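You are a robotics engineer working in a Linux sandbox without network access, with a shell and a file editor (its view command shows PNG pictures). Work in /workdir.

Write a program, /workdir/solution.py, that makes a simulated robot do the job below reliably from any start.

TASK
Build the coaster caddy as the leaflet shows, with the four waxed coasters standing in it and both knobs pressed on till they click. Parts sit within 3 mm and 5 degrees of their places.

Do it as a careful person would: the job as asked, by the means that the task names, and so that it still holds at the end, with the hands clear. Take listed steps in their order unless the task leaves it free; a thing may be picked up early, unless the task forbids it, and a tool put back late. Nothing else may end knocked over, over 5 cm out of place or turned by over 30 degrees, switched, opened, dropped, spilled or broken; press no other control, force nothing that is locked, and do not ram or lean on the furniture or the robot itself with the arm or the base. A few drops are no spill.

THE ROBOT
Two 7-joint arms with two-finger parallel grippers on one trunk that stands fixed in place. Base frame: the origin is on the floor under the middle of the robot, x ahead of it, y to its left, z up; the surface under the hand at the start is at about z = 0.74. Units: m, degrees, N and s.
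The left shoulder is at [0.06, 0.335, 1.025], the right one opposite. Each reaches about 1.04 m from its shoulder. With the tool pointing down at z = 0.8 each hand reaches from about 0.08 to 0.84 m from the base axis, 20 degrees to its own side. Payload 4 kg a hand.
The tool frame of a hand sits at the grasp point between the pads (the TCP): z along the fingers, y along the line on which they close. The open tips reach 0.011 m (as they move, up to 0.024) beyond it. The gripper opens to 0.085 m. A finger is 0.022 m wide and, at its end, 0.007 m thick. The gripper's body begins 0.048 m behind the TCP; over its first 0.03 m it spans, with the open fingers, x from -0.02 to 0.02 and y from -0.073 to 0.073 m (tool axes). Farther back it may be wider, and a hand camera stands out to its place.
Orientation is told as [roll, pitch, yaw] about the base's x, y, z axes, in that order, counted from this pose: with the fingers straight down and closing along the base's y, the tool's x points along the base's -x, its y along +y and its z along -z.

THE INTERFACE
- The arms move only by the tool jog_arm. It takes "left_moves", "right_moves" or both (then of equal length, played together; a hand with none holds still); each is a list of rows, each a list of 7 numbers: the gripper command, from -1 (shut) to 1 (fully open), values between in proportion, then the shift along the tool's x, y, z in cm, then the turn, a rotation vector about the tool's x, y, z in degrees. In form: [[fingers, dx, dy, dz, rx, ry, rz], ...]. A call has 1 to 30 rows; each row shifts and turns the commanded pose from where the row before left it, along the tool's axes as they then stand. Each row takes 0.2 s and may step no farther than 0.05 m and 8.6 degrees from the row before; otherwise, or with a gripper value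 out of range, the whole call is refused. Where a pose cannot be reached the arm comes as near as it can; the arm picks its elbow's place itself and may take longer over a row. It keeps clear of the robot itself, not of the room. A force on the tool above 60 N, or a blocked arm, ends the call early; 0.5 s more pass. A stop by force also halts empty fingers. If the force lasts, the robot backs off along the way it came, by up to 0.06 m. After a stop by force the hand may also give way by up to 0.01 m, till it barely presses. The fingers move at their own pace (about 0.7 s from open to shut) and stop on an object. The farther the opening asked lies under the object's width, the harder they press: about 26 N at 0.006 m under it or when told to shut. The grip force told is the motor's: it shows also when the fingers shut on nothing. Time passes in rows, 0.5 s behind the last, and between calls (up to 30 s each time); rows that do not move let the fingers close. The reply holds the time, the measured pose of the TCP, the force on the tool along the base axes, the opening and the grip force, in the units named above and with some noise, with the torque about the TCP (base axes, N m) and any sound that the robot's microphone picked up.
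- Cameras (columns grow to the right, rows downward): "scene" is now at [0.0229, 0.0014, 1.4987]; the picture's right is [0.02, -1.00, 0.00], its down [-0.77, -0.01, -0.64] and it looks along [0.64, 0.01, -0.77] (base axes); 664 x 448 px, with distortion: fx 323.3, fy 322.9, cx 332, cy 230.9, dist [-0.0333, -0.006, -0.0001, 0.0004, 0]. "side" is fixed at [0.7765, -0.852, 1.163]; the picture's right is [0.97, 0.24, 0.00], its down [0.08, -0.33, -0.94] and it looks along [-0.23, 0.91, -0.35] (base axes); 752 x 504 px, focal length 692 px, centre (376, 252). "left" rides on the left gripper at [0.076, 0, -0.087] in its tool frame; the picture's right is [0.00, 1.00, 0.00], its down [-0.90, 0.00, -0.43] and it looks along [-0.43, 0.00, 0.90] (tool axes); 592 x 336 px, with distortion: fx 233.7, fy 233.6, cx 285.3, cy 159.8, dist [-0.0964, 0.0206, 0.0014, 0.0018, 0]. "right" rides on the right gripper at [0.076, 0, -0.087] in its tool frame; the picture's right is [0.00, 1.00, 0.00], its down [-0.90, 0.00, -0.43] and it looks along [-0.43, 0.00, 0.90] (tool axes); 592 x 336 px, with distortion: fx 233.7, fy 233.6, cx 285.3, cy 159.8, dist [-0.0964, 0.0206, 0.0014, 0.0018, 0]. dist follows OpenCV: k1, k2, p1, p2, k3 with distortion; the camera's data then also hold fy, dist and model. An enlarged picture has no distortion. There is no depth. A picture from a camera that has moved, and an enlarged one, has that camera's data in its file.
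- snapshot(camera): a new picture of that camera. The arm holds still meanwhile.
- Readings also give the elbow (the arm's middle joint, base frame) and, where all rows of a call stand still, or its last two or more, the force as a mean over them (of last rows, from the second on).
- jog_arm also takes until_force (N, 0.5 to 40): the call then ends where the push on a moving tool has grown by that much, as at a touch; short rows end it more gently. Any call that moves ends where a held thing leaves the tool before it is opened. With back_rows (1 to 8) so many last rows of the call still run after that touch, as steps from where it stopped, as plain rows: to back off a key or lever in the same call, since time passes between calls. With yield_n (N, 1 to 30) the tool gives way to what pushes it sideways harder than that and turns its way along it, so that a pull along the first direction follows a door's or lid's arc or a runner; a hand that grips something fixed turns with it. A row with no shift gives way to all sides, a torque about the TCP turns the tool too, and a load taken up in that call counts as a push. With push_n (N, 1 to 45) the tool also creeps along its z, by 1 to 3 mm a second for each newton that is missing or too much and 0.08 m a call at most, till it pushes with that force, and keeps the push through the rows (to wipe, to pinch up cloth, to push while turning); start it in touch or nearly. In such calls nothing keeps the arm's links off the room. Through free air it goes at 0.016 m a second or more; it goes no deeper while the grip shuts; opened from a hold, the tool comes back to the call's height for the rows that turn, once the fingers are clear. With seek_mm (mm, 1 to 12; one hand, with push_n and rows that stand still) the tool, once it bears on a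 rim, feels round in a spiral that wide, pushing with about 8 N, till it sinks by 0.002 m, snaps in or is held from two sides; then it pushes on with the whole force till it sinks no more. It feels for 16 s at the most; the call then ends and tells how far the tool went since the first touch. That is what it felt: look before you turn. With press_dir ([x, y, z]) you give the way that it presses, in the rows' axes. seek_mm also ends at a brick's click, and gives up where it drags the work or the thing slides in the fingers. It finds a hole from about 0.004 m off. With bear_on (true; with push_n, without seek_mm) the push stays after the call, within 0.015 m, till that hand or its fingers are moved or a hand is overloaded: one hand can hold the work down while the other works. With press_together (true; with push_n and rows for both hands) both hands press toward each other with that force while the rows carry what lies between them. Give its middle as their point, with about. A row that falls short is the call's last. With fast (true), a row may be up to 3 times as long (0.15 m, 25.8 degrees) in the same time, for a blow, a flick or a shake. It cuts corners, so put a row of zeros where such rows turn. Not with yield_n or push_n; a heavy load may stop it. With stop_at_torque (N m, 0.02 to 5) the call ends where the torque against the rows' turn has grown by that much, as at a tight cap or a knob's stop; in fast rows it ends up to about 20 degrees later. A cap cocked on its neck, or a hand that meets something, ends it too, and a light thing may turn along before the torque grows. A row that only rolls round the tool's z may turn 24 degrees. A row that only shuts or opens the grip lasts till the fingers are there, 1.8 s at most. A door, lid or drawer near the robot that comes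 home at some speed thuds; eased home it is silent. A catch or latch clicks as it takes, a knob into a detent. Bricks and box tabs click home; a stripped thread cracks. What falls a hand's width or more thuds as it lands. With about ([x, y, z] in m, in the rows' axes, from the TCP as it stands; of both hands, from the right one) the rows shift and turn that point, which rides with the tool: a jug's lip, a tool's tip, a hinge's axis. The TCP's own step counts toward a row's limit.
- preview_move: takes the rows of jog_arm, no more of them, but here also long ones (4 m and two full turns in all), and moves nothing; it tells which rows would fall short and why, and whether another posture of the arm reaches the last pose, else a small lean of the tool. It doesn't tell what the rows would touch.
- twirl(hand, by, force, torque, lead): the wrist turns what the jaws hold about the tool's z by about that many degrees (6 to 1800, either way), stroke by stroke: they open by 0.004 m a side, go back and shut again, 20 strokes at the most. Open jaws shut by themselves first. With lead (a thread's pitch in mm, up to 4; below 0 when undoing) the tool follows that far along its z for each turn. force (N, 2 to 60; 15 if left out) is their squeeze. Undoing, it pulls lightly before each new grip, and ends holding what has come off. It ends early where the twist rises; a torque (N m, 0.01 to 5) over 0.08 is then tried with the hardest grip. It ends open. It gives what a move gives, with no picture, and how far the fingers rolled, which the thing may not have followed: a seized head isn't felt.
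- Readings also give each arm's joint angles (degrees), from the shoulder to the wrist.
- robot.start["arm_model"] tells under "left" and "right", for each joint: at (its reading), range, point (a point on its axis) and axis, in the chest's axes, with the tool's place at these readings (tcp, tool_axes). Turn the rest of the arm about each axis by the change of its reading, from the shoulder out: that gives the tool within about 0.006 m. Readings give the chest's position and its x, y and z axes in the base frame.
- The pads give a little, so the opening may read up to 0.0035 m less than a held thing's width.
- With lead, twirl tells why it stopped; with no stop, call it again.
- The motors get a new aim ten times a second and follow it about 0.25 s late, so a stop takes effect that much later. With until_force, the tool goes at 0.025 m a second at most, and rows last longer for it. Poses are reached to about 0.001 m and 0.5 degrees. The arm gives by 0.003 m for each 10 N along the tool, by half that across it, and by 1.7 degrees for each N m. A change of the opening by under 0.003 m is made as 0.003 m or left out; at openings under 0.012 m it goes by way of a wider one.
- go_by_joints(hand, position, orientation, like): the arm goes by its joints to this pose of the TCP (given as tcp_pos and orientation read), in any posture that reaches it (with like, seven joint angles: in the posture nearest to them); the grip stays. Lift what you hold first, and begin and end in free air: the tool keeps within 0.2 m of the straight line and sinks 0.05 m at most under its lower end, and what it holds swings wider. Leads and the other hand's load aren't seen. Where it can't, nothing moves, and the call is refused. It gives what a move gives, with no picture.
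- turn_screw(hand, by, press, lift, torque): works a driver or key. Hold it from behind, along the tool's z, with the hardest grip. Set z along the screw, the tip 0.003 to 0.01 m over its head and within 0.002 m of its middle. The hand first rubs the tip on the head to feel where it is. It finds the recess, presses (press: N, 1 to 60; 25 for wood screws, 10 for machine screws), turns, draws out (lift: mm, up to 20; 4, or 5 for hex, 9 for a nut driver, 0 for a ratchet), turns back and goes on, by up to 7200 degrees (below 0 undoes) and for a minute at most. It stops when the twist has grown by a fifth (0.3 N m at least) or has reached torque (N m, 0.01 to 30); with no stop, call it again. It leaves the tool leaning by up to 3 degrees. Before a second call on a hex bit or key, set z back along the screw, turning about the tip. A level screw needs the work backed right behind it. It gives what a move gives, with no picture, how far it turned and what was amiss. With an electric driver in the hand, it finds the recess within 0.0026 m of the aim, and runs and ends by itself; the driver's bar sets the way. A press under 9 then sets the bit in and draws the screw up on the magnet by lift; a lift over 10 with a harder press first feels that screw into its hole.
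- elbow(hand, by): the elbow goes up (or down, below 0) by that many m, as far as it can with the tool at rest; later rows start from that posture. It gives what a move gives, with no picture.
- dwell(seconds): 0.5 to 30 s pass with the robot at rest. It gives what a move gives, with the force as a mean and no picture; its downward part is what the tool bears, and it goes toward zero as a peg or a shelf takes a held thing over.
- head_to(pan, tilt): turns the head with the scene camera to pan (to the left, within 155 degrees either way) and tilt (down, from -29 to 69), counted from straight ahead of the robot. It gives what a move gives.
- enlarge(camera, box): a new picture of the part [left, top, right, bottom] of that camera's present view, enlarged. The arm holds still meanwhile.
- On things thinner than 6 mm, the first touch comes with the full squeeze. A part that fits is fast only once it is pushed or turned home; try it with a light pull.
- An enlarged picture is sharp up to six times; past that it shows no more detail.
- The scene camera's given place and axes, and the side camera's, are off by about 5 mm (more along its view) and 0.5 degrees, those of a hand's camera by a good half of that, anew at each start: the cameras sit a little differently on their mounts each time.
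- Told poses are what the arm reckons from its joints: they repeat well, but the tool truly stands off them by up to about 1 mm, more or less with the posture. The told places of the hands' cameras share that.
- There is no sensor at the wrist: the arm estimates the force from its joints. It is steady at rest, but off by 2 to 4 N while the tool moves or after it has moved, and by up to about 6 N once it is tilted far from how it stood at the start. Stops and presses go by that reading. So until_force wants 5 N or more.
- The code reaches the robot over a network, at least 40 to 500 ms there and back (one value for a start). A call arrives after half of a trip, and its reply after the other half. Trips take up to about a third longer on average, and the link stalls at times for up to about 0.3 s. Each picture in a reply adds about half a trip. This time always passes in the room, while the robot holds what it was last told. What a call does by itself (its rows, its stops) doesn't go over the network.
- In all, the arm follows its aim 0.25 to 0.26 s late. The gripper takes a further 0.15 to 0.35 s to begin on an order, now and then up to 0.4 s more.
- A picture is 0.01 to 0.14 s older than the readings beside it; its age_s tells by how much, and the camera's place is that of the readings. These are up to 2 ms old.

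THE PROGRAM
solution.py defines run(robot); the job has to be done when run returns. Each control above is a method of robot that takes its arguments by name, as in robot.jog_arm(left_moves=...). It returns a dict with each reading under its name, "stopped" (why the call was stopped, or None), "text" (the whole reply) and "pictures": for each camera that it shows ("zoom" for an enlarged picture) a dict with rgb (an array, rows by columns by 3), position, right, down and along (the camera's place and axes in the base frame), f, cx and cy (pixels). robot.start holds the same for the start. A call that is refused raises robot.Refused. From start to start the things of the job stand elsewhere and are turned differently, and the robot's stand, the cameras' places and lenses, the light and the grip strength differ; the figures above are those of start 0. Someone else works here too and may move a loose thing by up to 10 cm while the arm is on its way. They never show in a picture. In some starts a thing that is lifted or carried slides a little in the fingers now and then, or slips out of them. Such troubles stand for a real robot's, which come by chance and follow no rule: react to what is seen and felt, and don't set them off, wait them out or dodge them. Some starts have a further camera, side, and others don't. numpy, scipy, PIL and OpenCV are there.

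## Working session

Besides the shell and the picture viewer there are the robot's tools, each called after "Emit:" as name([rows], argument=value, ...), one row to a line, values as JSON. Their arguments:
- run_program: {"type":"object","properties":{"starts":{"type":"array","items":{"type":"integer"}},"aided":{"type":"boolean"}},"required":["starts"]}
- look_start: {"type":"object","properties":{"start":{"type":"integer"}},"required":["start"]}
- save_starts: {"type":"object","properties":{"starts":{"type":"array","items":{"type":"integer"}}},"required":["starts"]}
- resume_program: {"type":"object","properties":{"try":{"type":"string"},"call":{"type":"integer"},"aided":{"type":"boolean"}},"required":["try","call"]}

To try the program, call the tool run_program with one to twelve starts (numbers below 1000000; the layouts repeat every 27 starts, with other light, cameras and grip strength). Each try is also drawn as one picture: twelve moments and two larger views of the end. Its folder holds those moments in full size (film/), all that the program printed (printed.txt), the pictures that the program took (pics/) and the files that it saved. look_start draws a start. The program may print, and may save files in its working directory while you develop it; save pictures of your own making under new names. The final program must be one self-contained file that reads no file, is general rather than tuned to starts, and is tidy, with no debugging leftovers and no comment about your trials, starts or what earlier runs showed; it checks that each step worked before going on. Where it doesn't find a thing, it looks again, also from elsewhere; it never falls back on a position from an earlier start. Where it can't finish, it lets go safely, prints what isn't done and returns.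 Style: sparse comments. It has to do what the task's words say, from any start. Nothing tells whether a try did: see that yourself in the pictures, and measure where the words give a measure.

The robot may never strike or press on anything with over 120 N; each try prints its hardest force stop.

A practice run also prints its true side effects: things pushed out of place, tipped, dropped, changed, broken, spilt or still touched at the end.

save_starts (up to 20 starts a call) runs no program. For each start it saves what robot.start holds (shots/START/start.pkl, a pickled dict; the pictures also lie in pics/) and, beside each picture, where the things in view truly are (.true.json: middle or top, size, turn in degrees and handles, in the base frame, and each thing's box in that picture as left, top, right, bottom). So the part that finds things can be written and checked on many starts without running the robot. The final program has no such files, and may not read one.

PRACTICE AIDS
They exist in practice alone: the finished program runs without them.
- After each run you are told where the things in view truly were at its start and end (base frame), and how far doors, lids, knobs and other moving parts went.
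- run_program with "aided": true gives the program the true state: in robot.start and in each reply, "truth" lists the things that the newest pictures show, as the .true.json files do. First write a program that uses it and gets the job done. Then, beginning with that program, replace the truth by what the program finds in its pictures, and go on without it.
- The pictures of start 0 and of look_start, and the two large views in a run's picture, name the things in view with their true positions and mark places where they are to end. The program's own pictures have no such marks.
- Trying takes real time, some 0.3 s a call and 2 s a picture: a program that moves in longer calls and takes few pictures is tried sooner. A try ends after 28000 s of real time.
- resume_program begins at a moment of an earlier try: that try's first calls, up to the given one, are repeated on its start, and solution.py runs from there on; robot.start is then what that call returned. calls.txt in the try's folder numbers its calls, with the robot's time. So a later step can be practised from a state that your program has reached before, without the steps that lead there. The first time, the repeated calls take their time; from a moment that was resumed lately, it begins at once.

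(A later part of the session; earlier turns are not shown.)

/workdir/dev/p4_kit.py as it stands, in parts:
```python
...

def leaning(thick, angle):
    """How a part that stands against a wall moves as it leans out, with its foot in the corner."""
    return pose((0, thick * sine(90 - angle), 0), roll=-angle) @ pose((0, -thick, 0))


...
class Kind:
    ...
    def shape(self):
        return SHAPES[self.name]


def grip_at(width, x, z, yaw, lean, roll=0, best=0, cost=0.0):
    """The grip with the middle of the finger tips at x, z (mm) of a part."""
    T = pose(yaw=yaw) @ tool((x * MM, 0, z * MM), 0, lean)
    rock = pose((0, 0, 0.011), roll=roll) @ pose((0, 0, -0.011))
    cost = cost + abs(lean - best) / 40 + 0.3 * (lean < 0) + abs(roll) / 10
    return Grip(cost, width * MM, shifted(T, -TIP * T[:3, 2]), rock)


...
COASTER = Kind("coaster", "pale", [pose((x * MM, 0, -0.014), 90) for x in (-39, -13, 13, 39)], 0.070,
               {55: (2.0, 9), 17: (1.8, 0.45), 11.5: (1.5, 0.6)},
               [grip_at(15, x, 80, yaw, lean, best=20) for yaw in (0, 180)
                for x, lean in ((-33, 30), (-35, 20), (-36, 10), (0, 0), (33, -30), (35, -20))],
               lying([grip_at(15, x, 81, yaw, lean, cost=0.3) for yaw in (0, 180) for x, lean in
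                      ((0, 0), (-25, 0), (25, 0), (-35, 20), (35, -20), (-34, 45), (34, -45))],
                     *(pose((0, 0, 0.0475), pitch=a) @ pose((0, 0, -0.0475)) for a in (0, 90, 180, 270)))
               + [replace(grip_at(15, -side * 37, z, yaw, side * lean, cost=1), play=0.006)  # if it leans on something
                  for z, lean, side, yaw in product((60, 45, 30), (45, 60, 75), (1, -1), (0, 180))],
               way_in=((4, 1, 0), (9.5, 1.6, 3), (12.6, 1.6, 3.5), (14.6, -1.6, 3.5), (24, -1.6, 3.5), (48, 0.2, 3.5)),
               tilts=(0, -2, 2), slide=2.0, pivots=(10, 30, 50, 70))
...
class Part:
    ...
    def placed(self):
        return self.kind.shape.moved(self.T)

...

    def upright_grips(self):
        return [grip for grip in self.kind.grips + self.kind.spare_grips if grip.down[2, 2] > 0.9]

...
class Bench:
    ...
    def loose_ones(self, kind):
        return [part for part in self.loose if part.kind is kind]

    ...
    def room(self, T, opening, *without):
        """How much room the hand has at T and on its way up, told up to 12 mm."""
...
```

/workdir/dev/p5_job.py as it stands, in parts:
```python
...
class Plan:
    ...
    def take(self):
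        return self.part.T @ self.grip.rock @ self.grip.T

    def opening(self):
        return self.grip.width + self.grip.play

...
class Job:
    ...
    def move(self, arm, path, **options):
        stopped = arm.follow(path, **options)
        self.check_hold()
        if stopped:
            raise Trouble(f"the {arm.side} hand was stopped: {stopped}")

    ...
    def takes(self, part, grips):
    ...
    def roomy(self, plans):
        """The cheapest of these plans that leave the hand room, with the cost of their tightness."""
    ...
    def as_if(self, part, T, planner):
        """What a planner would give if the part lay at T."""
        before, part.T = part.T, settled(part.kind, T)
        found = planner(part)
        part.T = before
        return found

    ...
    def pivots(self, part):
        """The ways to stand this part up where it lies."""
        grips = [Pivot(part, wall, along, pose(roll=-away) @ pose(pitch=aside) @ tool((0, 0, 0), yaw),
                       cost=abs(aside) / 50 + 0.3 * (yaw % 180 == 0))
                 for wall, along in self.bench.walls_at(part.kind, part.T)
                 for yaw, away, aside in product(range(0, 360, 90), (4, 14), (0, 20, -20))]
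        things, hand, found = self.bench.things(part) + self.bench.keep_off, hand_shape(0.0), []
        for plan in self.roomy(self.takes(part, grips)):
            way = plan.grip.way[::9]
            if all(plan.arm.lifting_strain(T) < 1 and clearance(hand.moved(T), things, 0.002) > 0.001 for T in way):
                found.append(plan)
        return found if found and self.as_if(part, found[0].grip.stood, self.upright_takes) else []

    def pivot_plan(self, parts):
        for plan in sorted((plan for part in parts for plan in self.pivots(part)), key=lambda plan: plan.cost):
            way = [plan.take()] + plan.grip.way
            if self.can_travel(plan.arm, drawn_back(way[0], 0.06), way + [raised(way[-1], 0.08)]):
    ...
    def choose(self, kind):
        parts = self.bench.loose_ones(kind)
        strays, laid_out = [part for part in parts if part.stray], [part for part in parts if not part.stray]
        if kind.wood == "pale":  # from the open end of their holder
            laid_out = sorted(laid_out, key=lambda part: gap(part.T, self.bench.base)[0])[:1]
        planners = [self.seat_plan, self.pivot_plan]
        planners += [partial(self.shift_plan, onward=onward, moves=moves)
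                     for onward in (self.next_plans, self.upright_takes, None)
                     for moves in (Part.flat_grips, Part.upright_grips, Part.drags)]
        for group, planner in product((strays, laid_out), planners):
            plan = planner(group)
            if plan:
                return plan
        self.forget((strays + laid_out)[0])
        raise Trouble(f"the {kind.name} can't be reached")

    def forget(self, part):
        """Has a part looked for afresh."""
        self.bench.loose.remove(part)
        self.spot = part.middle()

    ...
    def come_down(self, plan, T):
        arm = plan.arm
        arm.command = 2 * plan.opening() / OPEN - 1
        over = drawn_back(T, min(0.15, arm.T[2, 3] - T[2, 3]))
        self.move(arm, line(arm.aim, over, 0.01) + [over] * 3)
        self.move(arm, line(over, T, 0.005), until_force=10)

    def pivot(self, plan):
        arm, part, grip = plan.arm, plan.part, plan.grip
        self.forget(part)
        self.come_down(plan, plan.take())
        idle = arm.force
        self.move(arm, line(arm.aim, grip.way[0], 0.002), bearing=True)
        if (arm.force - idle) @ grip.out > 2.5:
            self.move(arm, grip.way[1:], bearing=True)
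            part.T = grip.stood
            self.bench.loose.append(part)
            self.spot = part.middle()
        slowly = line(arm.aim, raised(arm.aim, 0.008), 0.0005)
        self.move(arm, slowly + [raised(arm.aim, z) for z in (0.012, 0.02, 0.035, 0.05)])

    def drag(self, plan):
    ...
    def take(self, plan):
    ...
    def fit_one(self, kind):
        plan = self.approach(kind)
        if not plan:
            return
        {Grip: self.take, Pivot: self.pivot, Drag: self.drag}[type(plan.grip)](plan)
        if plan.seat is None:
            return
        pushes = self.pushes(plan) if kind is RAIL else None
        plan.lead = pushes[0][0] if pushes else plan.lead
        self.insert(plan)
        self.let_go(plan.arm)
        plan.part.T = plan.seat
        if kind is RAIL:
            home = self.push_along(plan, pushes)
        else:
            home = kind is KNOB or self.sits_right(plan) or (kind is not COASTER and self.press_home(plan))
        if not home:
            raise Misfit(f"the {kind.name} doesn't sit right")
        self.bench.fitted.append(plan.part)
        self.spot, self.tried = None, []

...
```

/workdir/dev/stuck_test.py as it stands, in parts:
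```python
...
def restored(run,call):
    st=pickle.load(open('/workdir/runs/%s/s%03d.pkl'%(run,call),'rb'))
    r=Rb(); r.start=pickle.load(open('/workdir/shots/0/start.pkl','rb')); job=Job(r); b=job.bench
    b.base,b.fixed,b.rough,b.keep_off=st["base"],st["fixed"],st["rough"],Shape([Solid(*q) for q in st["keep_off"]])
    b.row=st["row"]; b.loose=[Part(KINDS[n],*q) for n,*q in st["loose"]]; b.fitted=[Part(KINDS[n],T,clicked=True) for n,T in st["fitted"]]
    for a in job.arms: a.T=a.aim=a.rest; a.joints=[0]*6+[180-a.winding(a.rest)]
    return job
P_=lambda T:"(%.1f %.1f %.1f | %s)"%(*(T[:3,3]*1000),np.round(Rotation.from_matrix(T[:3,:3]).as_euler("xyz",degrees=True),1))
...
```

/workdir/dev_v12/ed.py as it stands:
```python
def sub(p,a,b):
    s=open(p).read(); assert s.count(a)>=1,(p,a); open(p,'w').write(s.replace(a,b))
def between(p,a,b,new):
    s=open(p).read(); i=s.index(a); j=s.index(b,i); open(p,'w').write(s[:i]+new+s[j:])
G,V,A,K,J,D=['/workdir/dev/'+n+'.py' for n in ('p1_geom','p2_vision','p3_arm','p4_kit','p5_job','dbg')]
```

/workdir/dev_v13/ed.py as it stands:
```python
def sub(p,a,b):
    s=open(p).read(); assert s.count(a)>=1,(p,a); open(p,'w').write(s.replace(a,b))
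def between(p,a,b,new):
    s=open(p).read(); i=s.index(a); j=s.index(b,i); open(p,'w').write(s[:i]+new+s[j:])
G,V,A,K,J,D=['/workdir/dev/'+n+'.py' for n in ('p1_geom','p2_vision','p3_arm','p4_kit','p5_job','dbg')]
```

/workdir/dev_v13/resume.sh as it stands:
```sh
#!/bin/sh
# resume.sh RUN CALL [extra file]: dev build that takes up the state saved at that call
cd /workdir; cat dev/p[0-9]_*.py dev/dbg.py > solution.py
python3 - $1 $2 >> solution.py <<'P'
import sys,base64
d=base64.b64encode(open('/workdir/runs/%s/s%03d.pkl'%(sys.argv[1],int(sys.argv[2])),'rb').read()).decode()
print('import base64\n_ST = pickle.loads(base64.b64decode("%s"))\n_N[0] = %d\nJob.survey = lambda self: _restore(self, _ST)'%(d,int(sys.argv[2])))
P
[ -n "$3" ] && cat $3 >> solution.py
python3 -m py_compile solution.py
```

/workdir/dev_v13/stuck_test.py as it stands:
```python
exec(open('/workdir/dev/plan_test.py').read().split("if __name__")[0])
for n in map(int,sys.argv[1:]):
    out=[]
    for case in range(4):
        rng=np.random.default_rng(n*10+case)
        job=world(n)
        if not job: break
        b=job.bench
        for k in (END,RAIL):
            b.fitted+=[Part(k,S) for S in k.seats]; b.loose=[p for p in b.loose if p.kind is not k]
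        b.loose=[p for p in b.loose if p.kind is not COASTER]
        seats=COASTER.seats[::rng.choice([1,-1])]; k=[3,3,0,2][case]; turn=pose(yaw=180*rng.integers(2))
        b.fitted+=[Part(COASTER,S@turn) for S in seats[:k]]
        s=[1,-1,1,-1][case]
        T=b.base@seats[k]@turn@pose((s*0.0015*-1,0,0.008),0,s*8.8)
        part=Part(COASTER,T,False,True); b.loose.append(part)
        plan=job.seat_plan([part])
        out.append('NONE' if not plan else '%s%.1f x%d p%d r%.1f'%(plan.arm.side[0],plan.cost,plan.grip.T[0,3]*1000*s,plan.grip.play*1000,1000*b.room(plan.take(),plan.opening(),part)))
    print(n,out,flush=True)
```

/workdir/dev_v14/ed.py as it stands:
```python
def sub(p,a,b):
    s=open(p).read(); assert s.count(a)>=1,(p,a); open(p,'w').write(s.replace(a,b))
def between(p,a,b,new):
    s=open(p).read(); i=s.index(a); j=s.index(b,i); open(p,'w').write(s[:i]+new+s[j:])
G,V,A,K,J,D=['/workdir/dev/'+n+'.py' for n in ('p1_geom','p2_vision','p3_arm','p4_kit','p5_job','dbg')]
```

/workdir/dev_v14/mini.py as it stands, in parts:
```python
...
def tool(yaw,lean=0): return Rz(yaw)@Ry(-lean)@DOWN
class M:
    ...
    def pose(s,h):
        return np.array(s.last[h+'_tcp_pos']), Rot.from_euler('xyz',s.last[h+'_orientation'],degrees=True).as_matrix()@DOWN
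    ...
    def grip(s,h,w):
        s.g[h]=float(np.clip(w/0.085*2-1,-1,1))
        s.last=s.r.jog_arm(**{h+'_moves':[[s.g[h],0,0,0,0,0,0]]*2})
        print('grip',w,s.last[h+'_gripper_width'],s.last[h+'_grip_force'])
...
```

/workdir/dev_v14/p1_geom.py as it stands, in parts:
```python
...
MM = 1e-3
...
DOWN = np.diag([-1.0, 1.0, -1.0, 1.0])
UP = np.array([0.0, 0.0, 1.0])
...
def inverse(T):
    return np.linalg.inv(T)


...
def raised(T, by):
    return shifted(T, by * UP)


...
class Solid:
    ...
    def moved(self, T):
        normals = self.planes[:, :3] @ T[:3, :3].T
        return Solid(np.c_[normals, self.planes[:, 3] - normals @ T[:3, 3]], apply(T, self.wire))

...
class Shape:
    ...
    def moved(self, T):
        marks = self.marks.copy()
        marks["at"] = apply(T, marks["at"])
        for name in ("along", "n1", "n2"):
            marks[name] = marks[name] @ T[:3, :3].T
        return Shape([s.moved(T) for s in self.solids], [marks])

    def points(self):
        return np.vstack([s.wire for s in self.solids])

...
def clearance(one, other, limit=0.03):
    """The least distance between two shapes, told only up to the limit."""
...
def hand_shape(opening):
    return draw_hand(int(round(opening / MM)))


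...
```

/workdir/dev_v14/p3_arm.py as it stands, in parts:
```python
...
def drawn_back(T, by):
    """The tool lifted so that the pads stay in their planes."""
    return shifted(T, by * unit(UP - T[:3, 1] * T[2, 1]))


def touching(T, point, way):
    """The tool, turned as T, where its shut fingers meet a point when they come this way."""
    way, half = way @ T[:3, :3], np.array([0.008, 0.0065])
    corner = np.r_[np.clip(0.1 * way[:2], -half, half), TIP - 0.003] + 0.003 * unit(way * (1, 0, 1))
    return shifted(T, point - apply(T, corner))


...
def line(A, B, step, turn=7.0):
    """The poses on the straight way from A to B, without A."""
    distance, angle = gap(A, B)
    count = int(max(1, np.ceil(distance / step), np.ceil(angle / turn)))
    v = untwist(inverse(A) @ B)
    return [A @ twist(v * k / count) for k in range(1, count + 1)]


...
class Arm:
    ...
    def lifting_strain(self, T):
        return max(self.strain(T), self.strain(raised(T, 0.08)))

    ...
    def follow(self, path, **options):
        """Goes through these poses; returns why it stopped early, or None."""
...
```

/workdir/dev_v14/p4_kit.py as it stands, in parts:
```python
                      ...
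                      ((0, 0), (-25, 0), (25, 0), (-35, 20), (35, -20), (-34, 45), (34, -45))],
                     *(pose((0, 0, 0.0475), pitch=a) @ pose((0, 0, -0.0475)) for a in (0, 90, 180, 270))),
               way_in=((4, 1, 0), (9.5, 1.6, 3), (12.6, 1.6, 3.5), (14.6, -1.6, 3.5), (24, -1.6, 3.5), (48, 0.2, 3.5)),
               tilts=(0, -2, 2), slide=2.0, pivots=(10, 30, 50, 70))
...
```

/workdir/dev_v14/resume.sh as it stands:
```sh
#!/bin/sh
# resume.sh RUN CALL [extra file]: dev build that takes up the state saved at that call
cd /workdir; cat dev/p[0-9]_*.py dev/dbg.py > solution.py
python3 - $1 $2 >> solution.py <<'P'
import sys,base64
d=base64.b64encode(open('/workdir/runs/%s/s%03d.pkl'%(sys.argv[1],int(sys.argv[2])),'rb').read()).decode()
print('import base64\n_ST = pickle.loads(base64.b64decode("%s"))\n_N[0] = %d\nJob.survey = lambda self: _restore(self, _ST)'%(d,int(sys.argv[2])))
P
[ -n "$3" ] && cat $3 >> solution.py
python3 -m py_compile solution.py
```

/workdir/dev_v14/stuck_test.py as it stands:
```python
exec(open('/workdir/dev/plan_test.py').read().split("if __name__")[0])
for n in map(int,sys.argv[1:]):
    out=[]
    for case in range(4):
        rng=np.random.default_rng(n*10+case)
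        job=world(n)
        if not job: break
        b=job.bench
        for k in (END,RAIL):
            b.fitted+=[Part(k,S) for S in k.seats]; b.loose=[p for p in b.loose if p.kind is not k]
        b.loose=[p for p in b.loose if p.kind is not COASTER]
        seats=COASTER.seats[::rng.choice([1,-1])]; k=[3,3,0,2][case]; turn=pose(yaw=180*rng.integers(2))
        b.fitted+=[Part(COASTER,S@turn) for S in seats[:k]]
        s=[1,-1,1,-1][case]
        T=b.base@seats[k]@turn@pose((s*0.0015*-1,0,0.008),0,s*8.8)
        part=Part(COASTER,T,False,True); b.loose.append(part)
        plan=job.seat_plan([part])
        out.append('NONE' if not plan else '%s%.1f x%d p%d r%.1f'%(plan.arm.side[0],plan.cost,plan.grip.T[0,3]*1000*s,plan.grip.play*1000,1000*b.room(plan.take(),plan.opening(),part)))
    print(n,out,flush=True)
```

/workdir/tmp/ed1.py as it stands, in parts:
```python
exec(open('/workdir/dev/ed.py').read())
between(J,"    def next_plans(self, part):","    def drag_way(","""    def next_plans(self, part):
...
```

```bash
cd /workdir && cat > tmp/t1.py <<'E'
exec(open('/workdir/dev/stuck_test.py').read().split("if __name__=='__main__':\n    job=restored")[0])
job=restored('074_start244',308); b=job.bench
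part=[p for p in b.loose_ones(COASTER) if p.stray][0]
print([P_(p.T) for p in b.loose_ones(COASTER)])
for g in COASTER.spare_grips[-36:]:
    pl=Plan(job.arms[0],part,g,0); T=pl.take()
    hand=hand_shape(pl.opening()).moved(T)
    others=[p for p in b.loose_ones(COASTER) if p is not part]
    print(P_(g.T@DOWN),'tz %.2f'%T[2,2],'strain %.2f %.2f'%tuple(a.lifting_strain(T) for a in job.arms),'room %.1f'%(1000*b.room(T,pl.opening(),part)),'nb %.1f'%(1000*clearance(hand,others[0].placed())),'w/o nb %.1f'%(1000*b.room(T,pl.opening(),part,*others)))
E
python3 tmp/t1.py; sed -n 1,140p dev/p3_arm.py
```

```text
['(482.2 247.9 745.0 | [0.  0.  0.8])', '(485.0 201.2 756.1 | [-26.3  -0.1  -0. ])']
(-54.0 0.0 77.0 | [  0. -45.   0.]) tz -0.63 strain 2.69 0.34 room -5.9 nb -5.9 w/o nb 12.0
(54.0 -0.0 77.0 | [  0. -45. 180.]) tz -0.64 strain 1.52 5.43 room -5.6 nb -5.6 w/o nb 7.2
(54.0 0.0 77.0 | [ 0. 45.  0.]) tz -0.64 strain 1.52 5.43 room -5.6 nb -5.6 w/o nb 7.2
(-54.0 0.0 77.0 | [  0.  45. 180.]) tz -0.63 strain 2.69 0.34 room -5.9 nb -5.9 w/o nb 12.0
(-57.8 0.0 72.0 | [  0. -60.   0.]) tz -0.45 strain 3.36 0.00 room -6.0 nb -5.4 w/o nb 12.0
(57.8 -0.0 72.0 | [  0. -60. 180.]) tz -0.45 strain 3.23 5.75 room -5.7 nb -5.7 w/o nb -1.7
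(57.8 0.0 72.0 | [ 0. 60.  0.]) tz -0.45 strain 3.23 5.75 room -5.7 nb -5.7 w/o nb -1.7
(-57.8 0.0 72.0 | [  0.  60. 180.]) tz -0.45 strain 3.36 0.00 room -6.0 nb -5.4 w/o nb 12.0
(-60.2 0.0 66.2 | [  0. -75.   0.]) tz -0.23 strain 3.27 0.00 room -5.9 nb -5.7 w/o nb 12.0
(60.2 -0.0 66.2 | [  0. -75. 180.]) tz -0.23 strain 3.80 5.95 room -22.6 nb -5.2 w/o nb -22.6
(60.2 0.0 66.2 | [ 0. 75.  0.]) tz -0.23 strain 3.80 5.95 room -5.7 nb -5.2 w/o nb 0.1
(-60.2 0.0 66.2 | [  0.  75. 180.]) tz -0.23 strain 3.27 0.00 room -5.9 nb -5.7 w/o nb 12.0
(-54.0 0.0 62.0 | [  0. -45.   0.]) tz -0.63 strain 2.68 0.20 room -5.9 nb -5.2 w/o nb 12.0
(54.0 -0.0 62.0 | [  0. -45. 180.]) tz -0.64 strain 1.42 5.33 room -5.6 nb -5.6 w/o nb 7.2
(54.0 0.0 62.0 | [ 0. 45.  0.]) tz -0.64 strain 1.42 5.33 room -5.6 nb -5.6 w/o nb 7.2
(-54.0 0.0 62.0 | [  0.  45. 180.]) tz -0.63 strain 2.68 0.20 room -5.9 nb -5.2 w/o nb 12.0
(-57.8 0.0 57.0 | [  0. -60.   0.]) tz -0.45 strain 3.39 0.00 room -5.9 nb -5.2 w/o nb 12.0
(57.8 -0.0 57.0 | [  0. -60. 180.]) tz -0.45 strain 3.16 5.70 room -6.9 nb -3.7 w/o nb -6.9
(57.8 0.0 57.0 | [ 0. 60.  0.]) tz -0.45 strain 3.16 5.70 room -5.7 nb -3.7 w/o nb -1.6
(-57.8 0.0 57.0 | [  0.  60. 180.]) tz -0.45 strain 3.39 0.00 room -5.9 nb -5.2 w/o nb 12.0
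(-60.2 0.0 51.2 | [  0. -75.   0.]) tz -0.23 strain 3.10 0.00 room -1000.0 nb -5.2 w/o nb -1000.0
(60.2 -0.0 51.2 | [  0. -75. 180.]) tz -0.23 strain 3.73 5.92 room -1000.0 nb -3.3 w/o nb -1000.0
(60.2 0.0 51.2 | [ 0. 75.  0.]) tz -0.23 strain 3.73 5.92 room -5.2 nb -3.3 w/o nb -0.9
(-60.2 0.0 51.2 | [  0.  75. 180.]) tz -0.23 strain 3.10 0.00 room -6.0 nb -5.2 w/o nb 12.0
(-54.0 0.0 47.0 | [  0. -45.   0.]) tz -0.63 strain 2.64 0.06 room -5.8 nb -3.6 w/o nb 8.5
(54.0 -0.0 47.0 | [  0. -45. 180.]) tz -0.64 strain 1.33 5.23 room -6.0 nb -1.2 w/o nb 7.2
(54.0 0.0 47.0 | [ 0. 45.  0.]) tz -0.64 strain 1.33 5.23 room -6.0 nb -1.2 w/o nb 7.2
(-54.0 0.0 47.0 | [  0.  45. 180.]) tz -0.63 strain 2.64 0.06 room -5.8 nb -3.6 w/o nb 8.5
(-57.8 0.0 42.0 | [  0. -60.   0.]) tz -0.45 strain 3.29 0.00 room -5.8 nb -1.8 w/o nb 6.9
(57.8 -0.0 42.0 | [  0. -60. 180.]) tz -0.45 strain 3.09 5.64 room -13.5 nb -0.0 w/o nb -13.5
(57.8 0.0 42.0 | [ 0. 60.  0.]) tz -0.45 strain 3.09 5.64 room -5.6 nb -0.0 w/o nb -2.3
(-57.8 0.0 42.0 | [  0.  60. 180.]) tz -0.45 strain 3.29 0.00 room -5.8 nb -1.8 w/o nb 6.9
(-60.2 0.0 36.2 | [  0. -75.   0.]) tz -0.23 strain 2.93 0.00 room -1000.0 nb -0.4 w/o nb -1000.0
(60.2 -0.0 36.2 | [  0. -75. 180.]) tz -0.23 strain 3.67 5.89 room -1000.0 nb 1.9 w/o nb -1000.0
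(60.2 0.0 36.2 | [ 0. 75.  0.]) tz -0.23 strain 3.67 5.89 room -7.6 nb 1.9 w/o nb -7.6
(-60.2 0.0 36.2 | [  0.  75. 180.]) tz -0.23 strain 2.93 0.00 room -5.9 nb -0.4 w/o nb 5.9


# ---------------------------------------------------------------- the arms

CAMERA = camera_pose((0.076, 0, -0.087), (0, 1, 0), (-0.903, 0, -0.43), (-0.43, 0, 0.903))
OPEN = 0.085
TIP = 0.024
UPPER_ARM, FOREARM = 0.421, 0.314
STRIDE = 0.01
SLACK = spread(0.7, 0.7, 0.7, 0.3, 0.3, 0.3)  # between the commanded and the reached pose


def tool(p, yaw, lean=0.0):
    """A tool pose; a lean above 0 tips the wrist toward the camera's side."""
    return pose(p, yaw, -lean) @ DOWN


def wrist(T):
    return T[:3, 3] - 0.31 * T[:3, 2]


def drawn_back(T, by):
    """The tool lifted so that the pads stay in their planes."""
    return shifted(T, by * unit(UP - T[:3, 1] * T[2, 1]))


def touching(T, point, way):
    """The tool, turned as T, where its shut fingers meet a point when they come this way."""
    way, half = way @ T[:3, :3], np.array([0.008, 0.0065])
    corner = np.r_[np.clip(0.1 * way[:2], -half, half), TIP - 0.003] + 0.003 * unit(way * (1, 0, 1))
    return shifted(T, point - apply(T, corner))


def swing_of(T):
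    return untwist(turning(-UP, T[:3, 2]))[3:]


def yaw_of(T):
    """The tool's yaw once it is swung back to point down."""
    return np.degrees(np.arctan2(-T[1, 0] - T[0, 1], T[1, 1] - T[0, 0]))


def line(A, B, step, turn=7.0):
    """The poses on the straight way from A to B, without A."""
    distance, angle = gap(A, B)
    count = int(max(1, np.ceil(distance / step), np.ceil(angle / turn)))
    v = untwist(inverse(A) @ B)
    return [A @ twist(v * k / count) for k in range(1, count + 1)]


def paced(poses, step):
    """The same way in even steps, without its first pose."""
    effort = np.cumsum([0.0] + [max(d / step, a / 7.0, 1e-6) for d, a in map(gap, poses, poses[1:])])
    at = np.interp(np.linspace(0, effort[-1], int(effort[-1]) + 2)[1:], effort, np.arange(len(poses)))
    below = np.minimum(at.astype(int), len(poses) - 2)
    return [poses[i] @ twist(untwist(inverse(poses[i]) @ poses[i + 1]) * (s - i)) for i, s in zip(below, at)]


def rows_along(start, path, command):
    """Rows count to two decimals, so each makes up for the rounding of those before it."""
    rows, units = [], np.repeat((0.01, np.pi / 180), 3)
    for T in path:
        row = (untwist(inverse(start) @ T) / units).round(2)
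        start = start @ twist(row * units)
        rows.append([command] + row.tolist())
    return rows


class Relief:
    """A height map of obstacles round a level frame, each with its margin to the sides."""
    CELL, HALF, OVER = 0.002, 400, 0.018

    def __init__(self, frame, off_bench, *groups):
        self.frame, self.off_bench = frame, off_bench
        self.top = np.zeros((2 * self.HALF,) * 2, np.float32)
        for shape, margin in groups:
            top = np.zeros_like(self.top)
            for solid in shape.solids:
                inside = np.zeros(top.shape, np.uint8)
                cv2.fillConvexPoly(inside, cv2.convexHull(self.cells(solid.wire)[:, ::-1].astype(np.int32)), 1)
                i, j = np.nonzero(inside)
                under = apply(frame, np.c_[i - self.HALF, j - self.HALF, 0 * i] * self.CELL)[:, :2]
                roof = solid.planes[solid.planes[:, 2] > 0.05]
                top[i, j] = np.maximum(top[i, j], (-(under @ roof[:, :2].T + roof[:, 3]) / roof[:, 2]).min(1))
            disc = cv2.getStructuringElement(cv2.MORPH_ELLIPSE, (2 * round(margin / self.CELL) + 1,) * 2)
            self.top = np.maximum(self.top, cv2.dilate(top, disc))

    def cells(self, points):
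        return np.round(apply(inverse(self.frame), points)[..., :2] / self.CELL).astype(int) + self.HALF

    def height(self, points):
        i, j = np.moveaxis(self.cells(points).clip(0, len(self.top) - 1), -1, 0)
        return self.top[i, j]

    def levels(self, points, places):
        """How high these points must be lifted to pass over it, when shifted to each of a grid of places."""
        points = points[np.argsort(points[:, 2])]
        cells = self.cells(points + places[0, 0])
        skip = round(STRIDE / self.CELL)
        rows, columns = (skip * np.arange(n) for n in places.shape[:2])
        level = np.zeros(places.shape[:2])
        for n in np.unique(cells // (2, 2), axis=0, return_index=True)[1]:
            strip = self.top.take(cells[n, 0] + rows, 0, mode="clip").take(cells[n, 1] + columns, 1, mode="clip")
            level = np.maximum(level, strip - points[n, 2])
        return level + self.OVER


class Arm:
    def __init__(self, robot, side):
        self.robot, self.side = robot, side
        self.sign = 1 if side == "left" else -1
        self.shoulder = np.array([0.06, 0.335 * self.sign, 1.025])
        self.rest = tool((0.13, 0.75 * self.sign, 1.08), 130 * self.sign)
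        self.home = tool((0.47, 0.22 * self.sign, 1.14), 150 * self.sign)
        self.command, self.stuck, self.clicked = 1.0, False, False
        self.camera, self.camera_match = CAMERA, 0.0
        self.note(robot.start)
        self.aim = self.T

    def note(self, reply):
        roll, pitch, yaw = reply[self.side + "_orientation"]
        self.T = pose(reply[self.side + "_tcp_pos"], yaw, pitch, roll) @ DOWN
        self.width = reply[self.side + "_gripper_width"]
        self.force = np.array(reply[self.side + "_force"])
        self.joints = reply[self.side + "_joint angles"]
        self.reply, text = reply, reply["text"]
        if "snap" in text or "pop" in text:  # a catch takes, or comes undone
            self.clicked = text.rfind("snap") > text.rfind("pop")

    def azimuth(self, T):
        x, y, _ = wrist(T) - self.shoulder
        return np.degrees(np.arctan2(y, x))

    def winding(self, T, about=165):
        """The tool's yaw against the arm's own direction; the wrist turns through 0 to 360."""
        turn = self.sign * (yaw_of(T) - self.azimuth(T))
        return about + wrap(turn - about)

    def turn_to(self, T):
        return abs(self.winding(T) - 180 + self.joints[6])
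```

```bash
cd /workdir && sed -n 140,280p dev/p3_arm.py; grep -n "def update" -A42 dev/p4_kit.py; sed -n 372,384p dev/p5_job.py >/dev/null; sed -n 455,500p runs/074_start244/log.txt | cut -c1-220 | head -16
```

```text
        return abs(self.winding(T) - 180 + self.joints[6])

    def strain(self, T):
        """0 well within reach, 1 at its limit."""
        reach = wrist(T) - self.shoulder
        distance, turn = norm(reach), self.winding(T)
        bend = np.arccos(np.clip((distance ** 2 + FOREARM ** 2 - UPPER_ARM ** 2) / (2 * distance * FOREARM), -1, 1))
        rise = np.arcsin(reach[2] / distance) - bend
        fold = np.degrees(np.arccos(np.r_[unit(reach[:2]) * np.cos(rise), np.sin(rise)] @ T[:3, 2]))
        return max(0.0, (distance - 0.67) / 0.055, (0.34 - distance) / 0.07, (10 - turn) / 28, (turn - 310) / 40,
                   (fold - 98) / 16, (25 - fold) / 25, (0.22 - norm(wrist(T)[:2])) / 0.12)

    def lifting_strain(self, T):
        return max(self.strain(T), self.strain(raised(T, 0.08)))

    def turns(self, A, B, shares, from_here, loaded=True):
        """Orientations between those of A and B, the way that the wrist can turn. A load stays upright."""
        turn_a = self.winding(A, 180 - self.joints[6]) if from_here else self.winding(A)
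        yaws = self.azimuth(A) + self.sign * turn_a, self.azimuth(B) + self.sign * self.winding(B)
        turns = []
        for s in shares:
            yaw = yaws[0] + s * (yaws[1] - yaws[0])
            a, b = (apply(pose(yaw=loaded * (yaw - own)), swing_of(T)) for T, own in zip((A, B), yaws))
            turns.append(twist(np.r_[0, 0, 0, a + s * (b - a)]) @ tool((0, 0, 0), yaw))
        return turns

    def sweep(self, A, B):
        """The poses from A to B, round the shoulder."""
        ends = np.array([wrist(A), wrist(B)]) - self.shoulder
        shares = np.linspace(0, 1, 25)
        places = ends[0] + np.outer(shares, ends[1] - ends[0])
        places[:, :2] = unit(places[:, :2]) * np.maximum(norm(places[:, :2]), min(0.32, *norm(ends[:, :2])))[:, None]
        turns = self.turns(A, B, shares, True, False)
        return paced([shifted(R, p + self.shoulder - wrist(R)) for R, p in zip(turns, places)], 0.035)

    def lowest_way(self, A, B, hand, load, relief, from_here):
        """The way from A to over B that keeps a load low over a relief, and over the bench.

        Returns its poses, how many of them lead up to its last roomy place, and its cost.
        """
        fine = self.turns(A, B, np.linspace(0, 1, 9), from_here)
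        turns = self.turns(A, B, np.linspace(0, 1, int(8 * gap(*fine[:2])[1] / 7) + 2), from_here)
        frame = pose((*B[:2, 3], 0), heading(relief.frame))
        start = apply(inverse(frame), A[:3, 3])[:2] / STRIDE
        first = np.floor(np.minimum(start, 0)).astype(int) - 22
        size = np.ceil(np.maximum(start, 0)).astype(int) + 23 - first
        places = apply(frame, np.pad((np.moveaxis(np.indices(size), 0, -1) + first) * STRIDE, ((0, 0), (0, 0), (0, 1))))
        level = np.array([relief.levels(apply(R, (hand + load).points()), places) for R in turns])
        level[1:-1] = ndimage.maximum_filter(level, (1, 3, 3))[1:-1]
        roomy = ndimage.maximum_filter(level, (1, 3, 3))
        reach = np.array([norm(places + z[..., None] * UP + wrist(R) - self.shoulder) for R, z in zip(turns, level)])
        brink = np.array([relief.off_bench(places + apply(R, load.middle())) for R in turns]) + 0.06
        toll = 1 + ((level + roomy) / 2 - level.min()) / 0.03
        toll += (np.maximum(abs(reach - 0.51) - 0.15, 0) / 0.02) ** 2 + (np.maximum(brink, 0) / 0.02) ** 2
        index = np.arange(level.size).reshape(level.shape)
        links = []
        for move in product((0, 1), (-1, 0, 1), (-1, 0, 1)):
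            here, there = (tuple(slice(max(m, 0), n + min(m, 0)) for m, n in zip(way, level.shape))
                           for way in (-np.array(move), move))
            cost = STRIDE * norm(np.array(move)) * (toll[here] + toll[there]) / 2 + abs(level[here] - level[there])
            links += [np.c_[cost.ravel(), index[there].ravel(), index[here].ravel()]] if any(move) else []
        cost, there, here = np.vstack(links).T
        graph = sparse.csr_matrix((cost, (there.astype(int), here.astype(int))), (level.size,) * 2)
        left, onward = sparse.csgraph.dijkstra(graph, indices=index[(-1, *-first)], return_predecessors=True)
        i, j = np.floor(start).astype(int) - first
        nodes = [min(index[0, i:i + 2, j:j + 2].ravel(), key=lambda node: left[node] + level.flat[node])]
        while onward[nodes[-1]] >= 0:
            nodes.append(onward[nodes[-1]])
        k, i, j = np.unravel_index(nodes, level.shape)
        need = ndimage.maximum_filter1d(level[k, i, j], 3)
        need[0], need[-1] = max(need[0], A[2, 3]), max(need[-1], B[2, 3])
        count = np.arange(len(nodes))
        z = (need - 0.012 * abs(count[:, None] - count)).max(1)
        way = [shifted(turns[k[n]], places[i[n], j[n]] + z[n] * UP) for n in count]
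        rise = line(A, raised(A, z[0] - A[2, 3]), 0.006)
        return rise + way, len(rise) + max(count[roomy[k, i, j] < z + 0.002], default=0) + 1, left[nodes[0]]

    def can_follow(self, path):
        pieces = np.array_split(np.arange(len(path)), min(len(path), 29))
        path = [path[max(piece, key=lambda i: self.strain(path[i]))] for piece in pieces] + path[-1:]
        try:
            reply = self.robot.preview_move(**{self.side + "_moves": rows_along(self.aim, path, self.command)})
        except self.robot.Refused:
            return False
        return "fall short" not in reply["text"]

    def jog(self, path, bearing=False, **options):
        """One call. Its rows count from the commanded pose (aim), which a tool that bears on something lags."""
        self.note(self.robot.jog_arm(**{self.side + "_moves": rows_along(self.aim, path, self.command)}, **options))
        lag = untwist(inverse(self.T) @ path[-1])
        if "row's line" in self.reply["text"]:
            way = [T for A, B in zip([self.aim] + path, path) for T in line(A, B, 0.0003)]
            nearest = min(way, key=lambda T: norm(T[:3, 3] - self.T[:3, 3]))
            self.aim = self.T @ twist(np.clip(untwist(inverse(self.T) @ nearest), -SLACK, SLACK))
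        elif self.reply["stopped"] or (norm(lag[:3]) > 0.004 and not bearing):
            self.aim = self.T
        elif bearing or "until_force" in options or gap(self.aim, path[-1])[0] < 0.001:
            self.aim = path[-1]
        else:
            self.aim = self.T @ twist(np.clip(0.7 * lag, -SLACK, SLACK))
        return self.reply["stopped"]

    def follow(self, path, **options):
        """Goes through these poses; returns why it stopped early, or None."""
        for first in range(0, len(path), 27):
            chunk = path[first:first + 27]
            chunk = (line(self.aim, chunk[0], 0.048, 8.3) + chunk[1:])[:30]
            stopped = self.jog(chunk, **options)
            self.stuck = "out of reach" in self.reply["text"]
            if stopped or self.stuck:
                return stopped or "the pose is out of reach"
        return None

    def tangled(self):
        return self.stuck or self.joints[1] < -12 or abs(self.joints[2]) > 90

    def go_home(self):
        self.note(self.robot.go_by_joints(hand=self.side, position=self.home[:3, 3].tolist(),
                                          orientation=[0, 0, 150 * self.sign], like=[15, 16, 0, 72, 0, 92, 15]))
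        self.aim, self.stuck = self.T, False

    def grip(self, opening):
        self.command = float(np.clip(2 * opening / OPEN - 1, -1, 1))
        self.jog([self.aim] * 2)

    def look(self):
        self.note(self.robot.dwell(seconds=0.5))
        data = self.robot.snapshot(camera=self.side)["pictures"][self.side]
        self.calibrate(data)
        return Picture(data, self.T @ self.camera, finger_shape(self.width).moved(self.T))

    def calibrate(self, data):
        """Finds how the camera sits on the hand from the open pads, till they have shown clearly."""
        if self.width < OPEN - 0.001 or self.camera_match > 0.8:
            return
        pads, picture = draw_pads().moved(inverse(CAMERA)), Picture(data, pose())
        for shift in product((0, -0.004, 0.004), (0, -0.004, 0.004), (0, -0.007, 0.007)):
            found = fit([picture], Guess(pads, pose(shift), spread(2.2, 2.2, 6, 0.17, 0.17, 0.17)), reach=0.003)
            if found.match > self.camera_match:
                self.camera, self.camera_match = CAMERA @ inverse(found.T), found.match
438:    def update(self, picture, wanted=None):
439-        """Follows all that the picture shows well, and drops what is no longer there."""
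440-        self.check_holders(picture)
441-        base_seen = self.check_base(picture)
442-        for part in list(self.loose):
443-            plain = part.kind.wood == "walnut" and shown(picture, part.placed(), self.things(part)) > 0.8
444-            if (part is wanted or plain) and not self.check_part(picture, part):
445-                self.loose.remove(part)
446-        self.find_loose(picture, False)
447-        return base_seen
448-
449-    def resting_poses(self, kind, spot, count=120000):
450-        """Many ways in which a part might have come to rest near a spot."""
451-        angles = RANDOM.uniform(-180, 180, (count, 3))
452-        level = RANDOM.random((count, 2)) < 0.6
453-        angles[:, :2] = np.where(level, np.round(angles[:, :2] / 90) * 90, angles[:, :2])
454-        angles[:, 1] *= np.where(RANDOM.random(count) < 0.8, 0.15 * ~level[:, 1], 1.0)
455-        poses = np.tile(np.eye(4), (count, 1, 1))
456-        poses[:, :3, :3] = Rotation.from_euler("xyz", angles, degrees=True).as_matrix()
457-        poses[:, :2, 3] = spot[:2] + RANDOM.normal(0, 0.06, (count, 2)) - (poses[:, :2, :3] @ kind.shape.middle())
458-        ground = Relief(pose(spot), self.off_bench, (self.things("leaflet"), 0))
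459-        lifts = []
460-        for point in RANDOM.permutation(kind.shape.marks["at"])[:60]:
461-            at = poses[:, :3, :3] @ point + poses[:, :3, 3]
462-            lifts.append(np.maximum(ground.height(at), TABLE) - at[:, 2])
463-        poses[:, 2, 3] = np.max(lifts, 0)
464-        homes = [self.base @ S for S in self.free_seats(kind)]
465-        homes += [self.fixed[name] @ S for name, (held, slots) in HOLDERS.items() if held is kind for S in slots]
466-        return np.array([*poses, *(raised(T, z) for T in homes for z in np.arange(0, 0.03, 0.004))])
467-
468-    def find_stray(self, pictures, kind, spot):
469-        """Finds a part however it lies near this spot, and notes it as loose, or as fitted if it is in its seat."""
470-        other_wood = [part for part in self.loose if part.kind.wood != kind.wood]
471-        same_wood = self.things(*self.fixed, "base", *other_wood) + self.caddy(kind.wood).moved(self.base)
472-        found = locate(pictures, kind.shape, kind.wood, self.resting_poses(kind, spot), self.things(), same_wood)
473-        borne = kind.shape.bottom(found.T) < TABLE + 0.01 or clearance(found.placed(), self.things("leaflet")) < 0.008
474-        middle = apply(found.T, kind.shape.middle())
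475-        on_leaflet = SHAPES["leaflet"].moved(self.fixed["leaflet"]).distance(middle[None])[0] < 0.012
476-        if found.score < 0.1 + 0.1 * on_leaflet or not borne or self.off_bench(middle) > 0.06:
477-            return False  # the leaflet's drawings and the floor can look like a part
478-        T = found.T
479-        if kind is COASTER:
480-            front, back = (0.3 if amount is None else amount for amount in engraving(pictures, T, self.things()))
 610 PLAN coaster Grip left cost 7.65 part (484.7 203.6 765.2 | [-35.7   0.9   0.1]) grip (40.2 -0.0 103.6 | [  0. -10. 180.]) rock 0 seat (-13.0 0.0 -14.0 | [  0.   0. -90.]) 2
 611   #280 preview every row is in reach
 611   #281 t537 l 1  [0.3676, 0.115, 0.9626] [0.0, -30.3, 28.1] F [-0.8, -2.0, -1.6] w 0.0851 J [  8  31 -72 116  60  79  45]  
 615   #282 t543 l 24  [0.5254, 0.2991, 0.8972] [36.0, -8.9, 174.4] F [-1.8, -1.8, -0.9] w 0.0851 J [-44  58 -59  82  12  72  -4]  
 616   #284 snapshot left
 617     fit check_base sup 0.81 m 0.62 n 730 chg [-1.13 -1.64 -0.64  0.02 -0.12 -0.02] (477.1 -80.9 759.4 | [ 0.  -0.1 -0. ])
 617     fit best_rival sup 0.81 m 0.62 n 730 chg [ 0.78  2.36 -0.64  0.02 -0.11  1.57] (477.0 -80.9 759.4 | [ 0.  -0.1 -0. ])
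 621     fit best_rival sup 0.37 m 0.20 n 731 chg [ 2.03  7.53  0.87 -0.2   0.2  -0.29] (483.6 -122.9 760.9 | [-0.2  0.2  1.3])
 621     fit best_rival sup 0.38 m 0.23 n 732 chg [-1.42 -3.72 -2.04  0.31  0.19 -1.06] (476.9 -108.3 757.9 | [ 0.3  0.2 -2.7])
 621     fit best_rival sup 0.39 m 0.22 n 729 chg [ 1.15  3.31  1.3   0.25  0.13 -0.59] (474.9 -55.8 761.3 | [ 0.3  0.1 -0.6])
 621     fit best_rival sup 0.32 m 0.19 n 727 chg [-0.21 -1.49  0.12  0.12  0.03 -0.02] (470.2 -26.8 760.1 | [ 0.1  0.  -0. ])
 621     fit check_part sup 0.76 m 0.66 n 165 chg [-1.17  0.73 -0.97  0.25 -0.15 -0.4 ] (320.1 -85.3 739.0 | [ 0.3 -0.1 -0.4])
 621     fit check_part sup 0.76 m 0.66 n 165 chg [-1.09 -1.14 -0.91  0.25 -0.15 -0.4 ] (320.2 -85.2 739.1 | [ 0.3 -0.2 -0.4])
 622     fit check_part sup 1.00 m 0.70 n 28 chg [-4.06 -2.52 -0.33  0.02 -0.01  0.  ] (496.4 -406.1 739.7 | [ 0. -0. -0.])
 622     fit check_part sup 1.00 m 0.71 n 28 chg [-2.08 -2.59 -0.35  0.02 -0.01  0.  ] (496.4 -406.2 739.7 | [ 0. -0. -0.])
 622     fit check_part sup 0.63 m 0.53 n 104 chg [-1.35 -0.25 -0.22  0.04 -0.06 -0.95] (483.3 203.4 765.0 | [ 0.  -0.1 -1. ])
```

```bash
cd /workdir && python3 - <<'E'
exec(open('/workdir/dev/ed.py').read())
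sub(K,'''                     *(pose((0, 0, 0.0475), pitch=a) @ pose((0, 0, -0.0475)) for a in (0, 90, 180, 270)))
               + [replace(grip_at(15, -side * 37, z, yaw, side * lean, cost=1), play=0.006)  # if it leans on something
                  for z, lean, side, yaw in product((60, 45, 30), (45, 60, 75), (1, -1), (0, 180))],
''','''                     *(pose((0, 0, 0.0475), pitch=a) @ pose((0, 0, -0.0475)) for a in (0, 90, 180, 270))),
''')
sub(K,'''def leaning(thick, angle):''','''class Nudge(Grip):
    """Shut fingers on the top edge of a part that leans on something, to swing it upright on its foot."""

    def __init__(self, part, along, turned, cost):
        _, thick, length = np.ptp(part.kind.shape.points(), axis=0)
        foot, T = pose((0, -np.sign(part.lean()) * thick / 2, 0)), touching(turned, (along, 0, length), -UP)
        self.way = [part.T @ foot @ pose(roll=-angle) @ inverse(foot) @ T for angle in np.linspace(0, part.lean(), 24)]
        super().__init__(cost, 0.0, T, play=0.0, room=-0.002)


def leaning(thick, angle):''')
sub(K,'''    def upright_grips(self):''','''    def lean(self):
        return np.degrees(np.arcsin(np.clip(self.T[2, 1], -1, 1)))

    def upright_grips(self):''')
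sub(J,'''        things, hand, found = self.bench.things(part) + self.bench.keep_off, hand_shape(0.0), []
        for plan in self.roomy(self.takes(part, grips)):
            way = plan.grip.way[::9]
            if all(plan.arm.lifting_strain(T) < 1 and clearance(hand.moved(T), things, 0.002) > 0.001 for T in way):
                found.append(plan)
        return found if found and self.as_if(part, found[0].grip.stood, self.upright_takes) else []

    def pivot_plan(self, parts):
        for plan in sorted((plan for part in parts for plan in self.pivots(part)), key=lambda plan: plan.cost):
''','''        found = self.swings(part, grips, 0.001)
        return found if found and self.as_if(part, found[0].grip.stood, self.upright_takes) else []

    def nudges(self, part):
        """The ways to right this part if it is a coaster that leans on something."""
        if part.kind is not COASTER or not 7 < abs(part.lean()) < 55:
            return []
        grips = [Nudge(part, x * MM, pose(roll=-share * part.lean()) @ tool((0, 0, 0), yaw, lean),
                       cost=abs(x) / 60 + abs(lean) / 50 + share)
                 for x, share, yaw, lean in product((0, -25, 25), (0, 0.4, 0.8), (0, 180), (0, 15, -15))]
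        return self.swings(part, grips, -0.002)

    def swings(self, part, grips, margin):
        """The plans with those of these grips whose way the shut hand can follow."""
        things, hand = self.bench.things(part) + self.bench.keep_off, hand_shape(0.0)
        return [plan for plan in self.roomy(self.takes(part, grips))
                if all(plan.arm.lifting_strain(T) < 1 and clearance(hand.moved(T), things, 0.002) > margin
                       for T in plan.grip.way[::-9])]

    def swing_plan(self, parts, planner):
        for plan in sorted((plan for part in parts for plan in planner(part)), key=lambda plan: plan.cost):
''')
sub(J,'''        planners = [self.seat_plan, self.pivot_plan]
        planners += [partial(self.shift_plan, onward=onward, moves=moves)
                     for onward in (self.next_plans, self.upright_takes, None)
                     for moves in (Part.flat_grips, Part.upright_grips, Part.drags)]
''','''        planners = [self.seat_plan, partial(self.swing_plan, planner=self.pivots)]
        planners += [partial(self.shift_plan, onward=onward, moves=moves)
                     for onward in (self.next_plans, self.upright_takes, None)
                     for moves in (Part.flat_grips, Part.upright_grips, Part.drags)]
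        planners += [partial(self.swing_plan, planner=self.nudges)]
''')
sub(J,'''        slowly = line(arm.aim, raised(arm.aim, 0.008), 0.0005)
        self.move(arm, slowly + [raised(arm.aim, z) for z in (0.012, 0.02, 0.035, 0.05)])
''','''        self.ease_off(arm)

    def nudge(self, plan):
        arm, way, T = plan.arm, plan.grip.way, plan.take()
        self.forget(plan.part)
        self.come_down(plan, drawn_back(T, 0.008))
        arm.follow(line(arm.aim, drawn_back(T, -0.006), 0.0015), until_force=5)
        arm.follow([step @ inverse(way[0]) @ arm.aim for step in way + way[-1:] * 3], push_n=6)
        self.ease_off(arm)

    def ease_off(self, arm):
        slowly = line(arm.aim, raised(arm.aim, 0.008), 0.0005)
        self.move(arm, slowly + [raised(arm.aim, z) for z in (0.012, 0.02, 0.035, 0.05)])
''')
sub(J,'''{Grip: self.take, Pivot: self.pivot, Drag: self.drag}''','''{Grip: self.take, Pivot: self.pivot, Nudge: self.nudge, Drag: self.drag}''')
E
grep -n "pivot_plan" dev/*.py; ./mk.sh; awk 'length>120' dev/p[0-9]_*.py; python3 dev/stuck_test.py 074_start244 308 coaster
```

```text
dev/fall_test.py:34:        for planner in [job.seat_plan, job.pivot_plan]+[partial(job.shift_plan, onward=o, moves=m) for o in (job.next_plans, job.upright_takes, None) for m in (Part.flat_grips, Part.upright_grips, Part.drags)]:
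2522 solution.py
Nudge left cost 3.8 grip (0.0 -2.5 119.7 | [21.  0.  0.]) w 0.0 room 0.7 put  1s
```

```bash
cd /workdir && python3 - <<'E'
exec(open('/workdir/dev/ed.py').read())
sub(K,'''        foot, T = pose((0, -np.sign(part.lean()) * thick / 2, 0)), touching(turned, (along, 0, length), -UP)
''','''        high = np.sign(part.lean()) * thick / 2
        foot, T = pose((0, -high, 0)), touching(turned, (along, high / 3, length), -UP)
''')
E
./mk.sh; python3 dev/stuck_test.py 074_start244 308 coaster; cat tmp/e7.py; dev/resume.sh 074_start244 308 tmp/e7.py
```

```text
2523 solution.py
Nudge left cost 3.5 grip (0.0 -5.0 119.7 | [21.  0.  0.]) w 0.0 room 1.5 put  1s

_ds = Job.do_step
def _ds2(self, kind):
    if kind in (BAR, KNOB): raise Trouble("enough")
    _ds(self, kind)
Job.do_step = _ds2
```

Emit:
resume_program(try="074_start244", call=308)

```text
start 244: the program ran to its end; ended at 1408 s after 440 calls; force stops 0; side effects: none; picture: runs/075_start244/film.png
truly, at the start (base frame, m): caddy base middle [0.477, -0.079, 0.75], turned 97.0 degrees; waxed coaster middle [0.485, 0.249, 0.792], turned 0.0 degrees; waxed coaster middle [0.485, 0.203, 0.792], turned 0.0 degrees; waxed coaster middle [0.485, 0.157, 0.792], turned 0.0 degrees; waxed coaster middle [0.485, 0.111, 0.792], turned 0.0 degrees; caddy end piece middle [0.485, -0.223, 0.83], turned -90.0 degrees; caddy rail middle [0.315, 0.171, 0.751], turned -84.0 degrees; caddy end piece middle [0.485, -0.287, 0.83], turned -90.0 degrees; caddy rail middle [0.38, 0.125, 0.751], turned 96.0 degrees; caddy handle bar middle [0.321, -0.085, 0.746], turned 62.0 degrees; caddy knob middle [0.499, -0.403, 0.751], turned 93.0 degrees; caddy knob middle [0.383, -0.26, 0.751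], turned 174.0 degrees; coaster caddy leaflet middle [0.687, -0.013, 0.873], turned -93.0 degrees
truly, at the end (base frame, m): caddy base middle [0.477, -0.081, 0.75], turned 97.0 degrees; waxed coaster middle [0.481, -0.12, 0.793], turned 7.0 degrees; waxed coaster middle [0.479, -0.094, 0.793], turned 7.0 degrees; waxed coaster middle [0.476, -0.068, 0.793], turned 7.0 degrees; waxed coaster middle [0.473, -0.042, 0.793], turned 8.0 degrees; caddy end piece middle [0.469, -0.016, 0.831], turned -83.0 degrees; caddy rail middle [0.422, -0.088, 0.787], turned -83.0 degrees; caddy end piece middle [0.485, -0.147, 0.831], turned -83.0 degrees; caddy rail middle [0.532, -0.074, 0.787], turned 97.0 degrees; caddy handle bar middle [0.321, -0.085, 0.746], turned 62.0 degrees; caddy knob middle [0.499, -0.403, 0.751], turned 93.0 degrees; caddy knob middle [0.383, -0.26, 0.751], turned 174.0 degrees; green trainer hose middle [0.353, -0.605, 0.744]
Stopped: enough. Not fitted: 1 x handle bar, 2 x knob.
```

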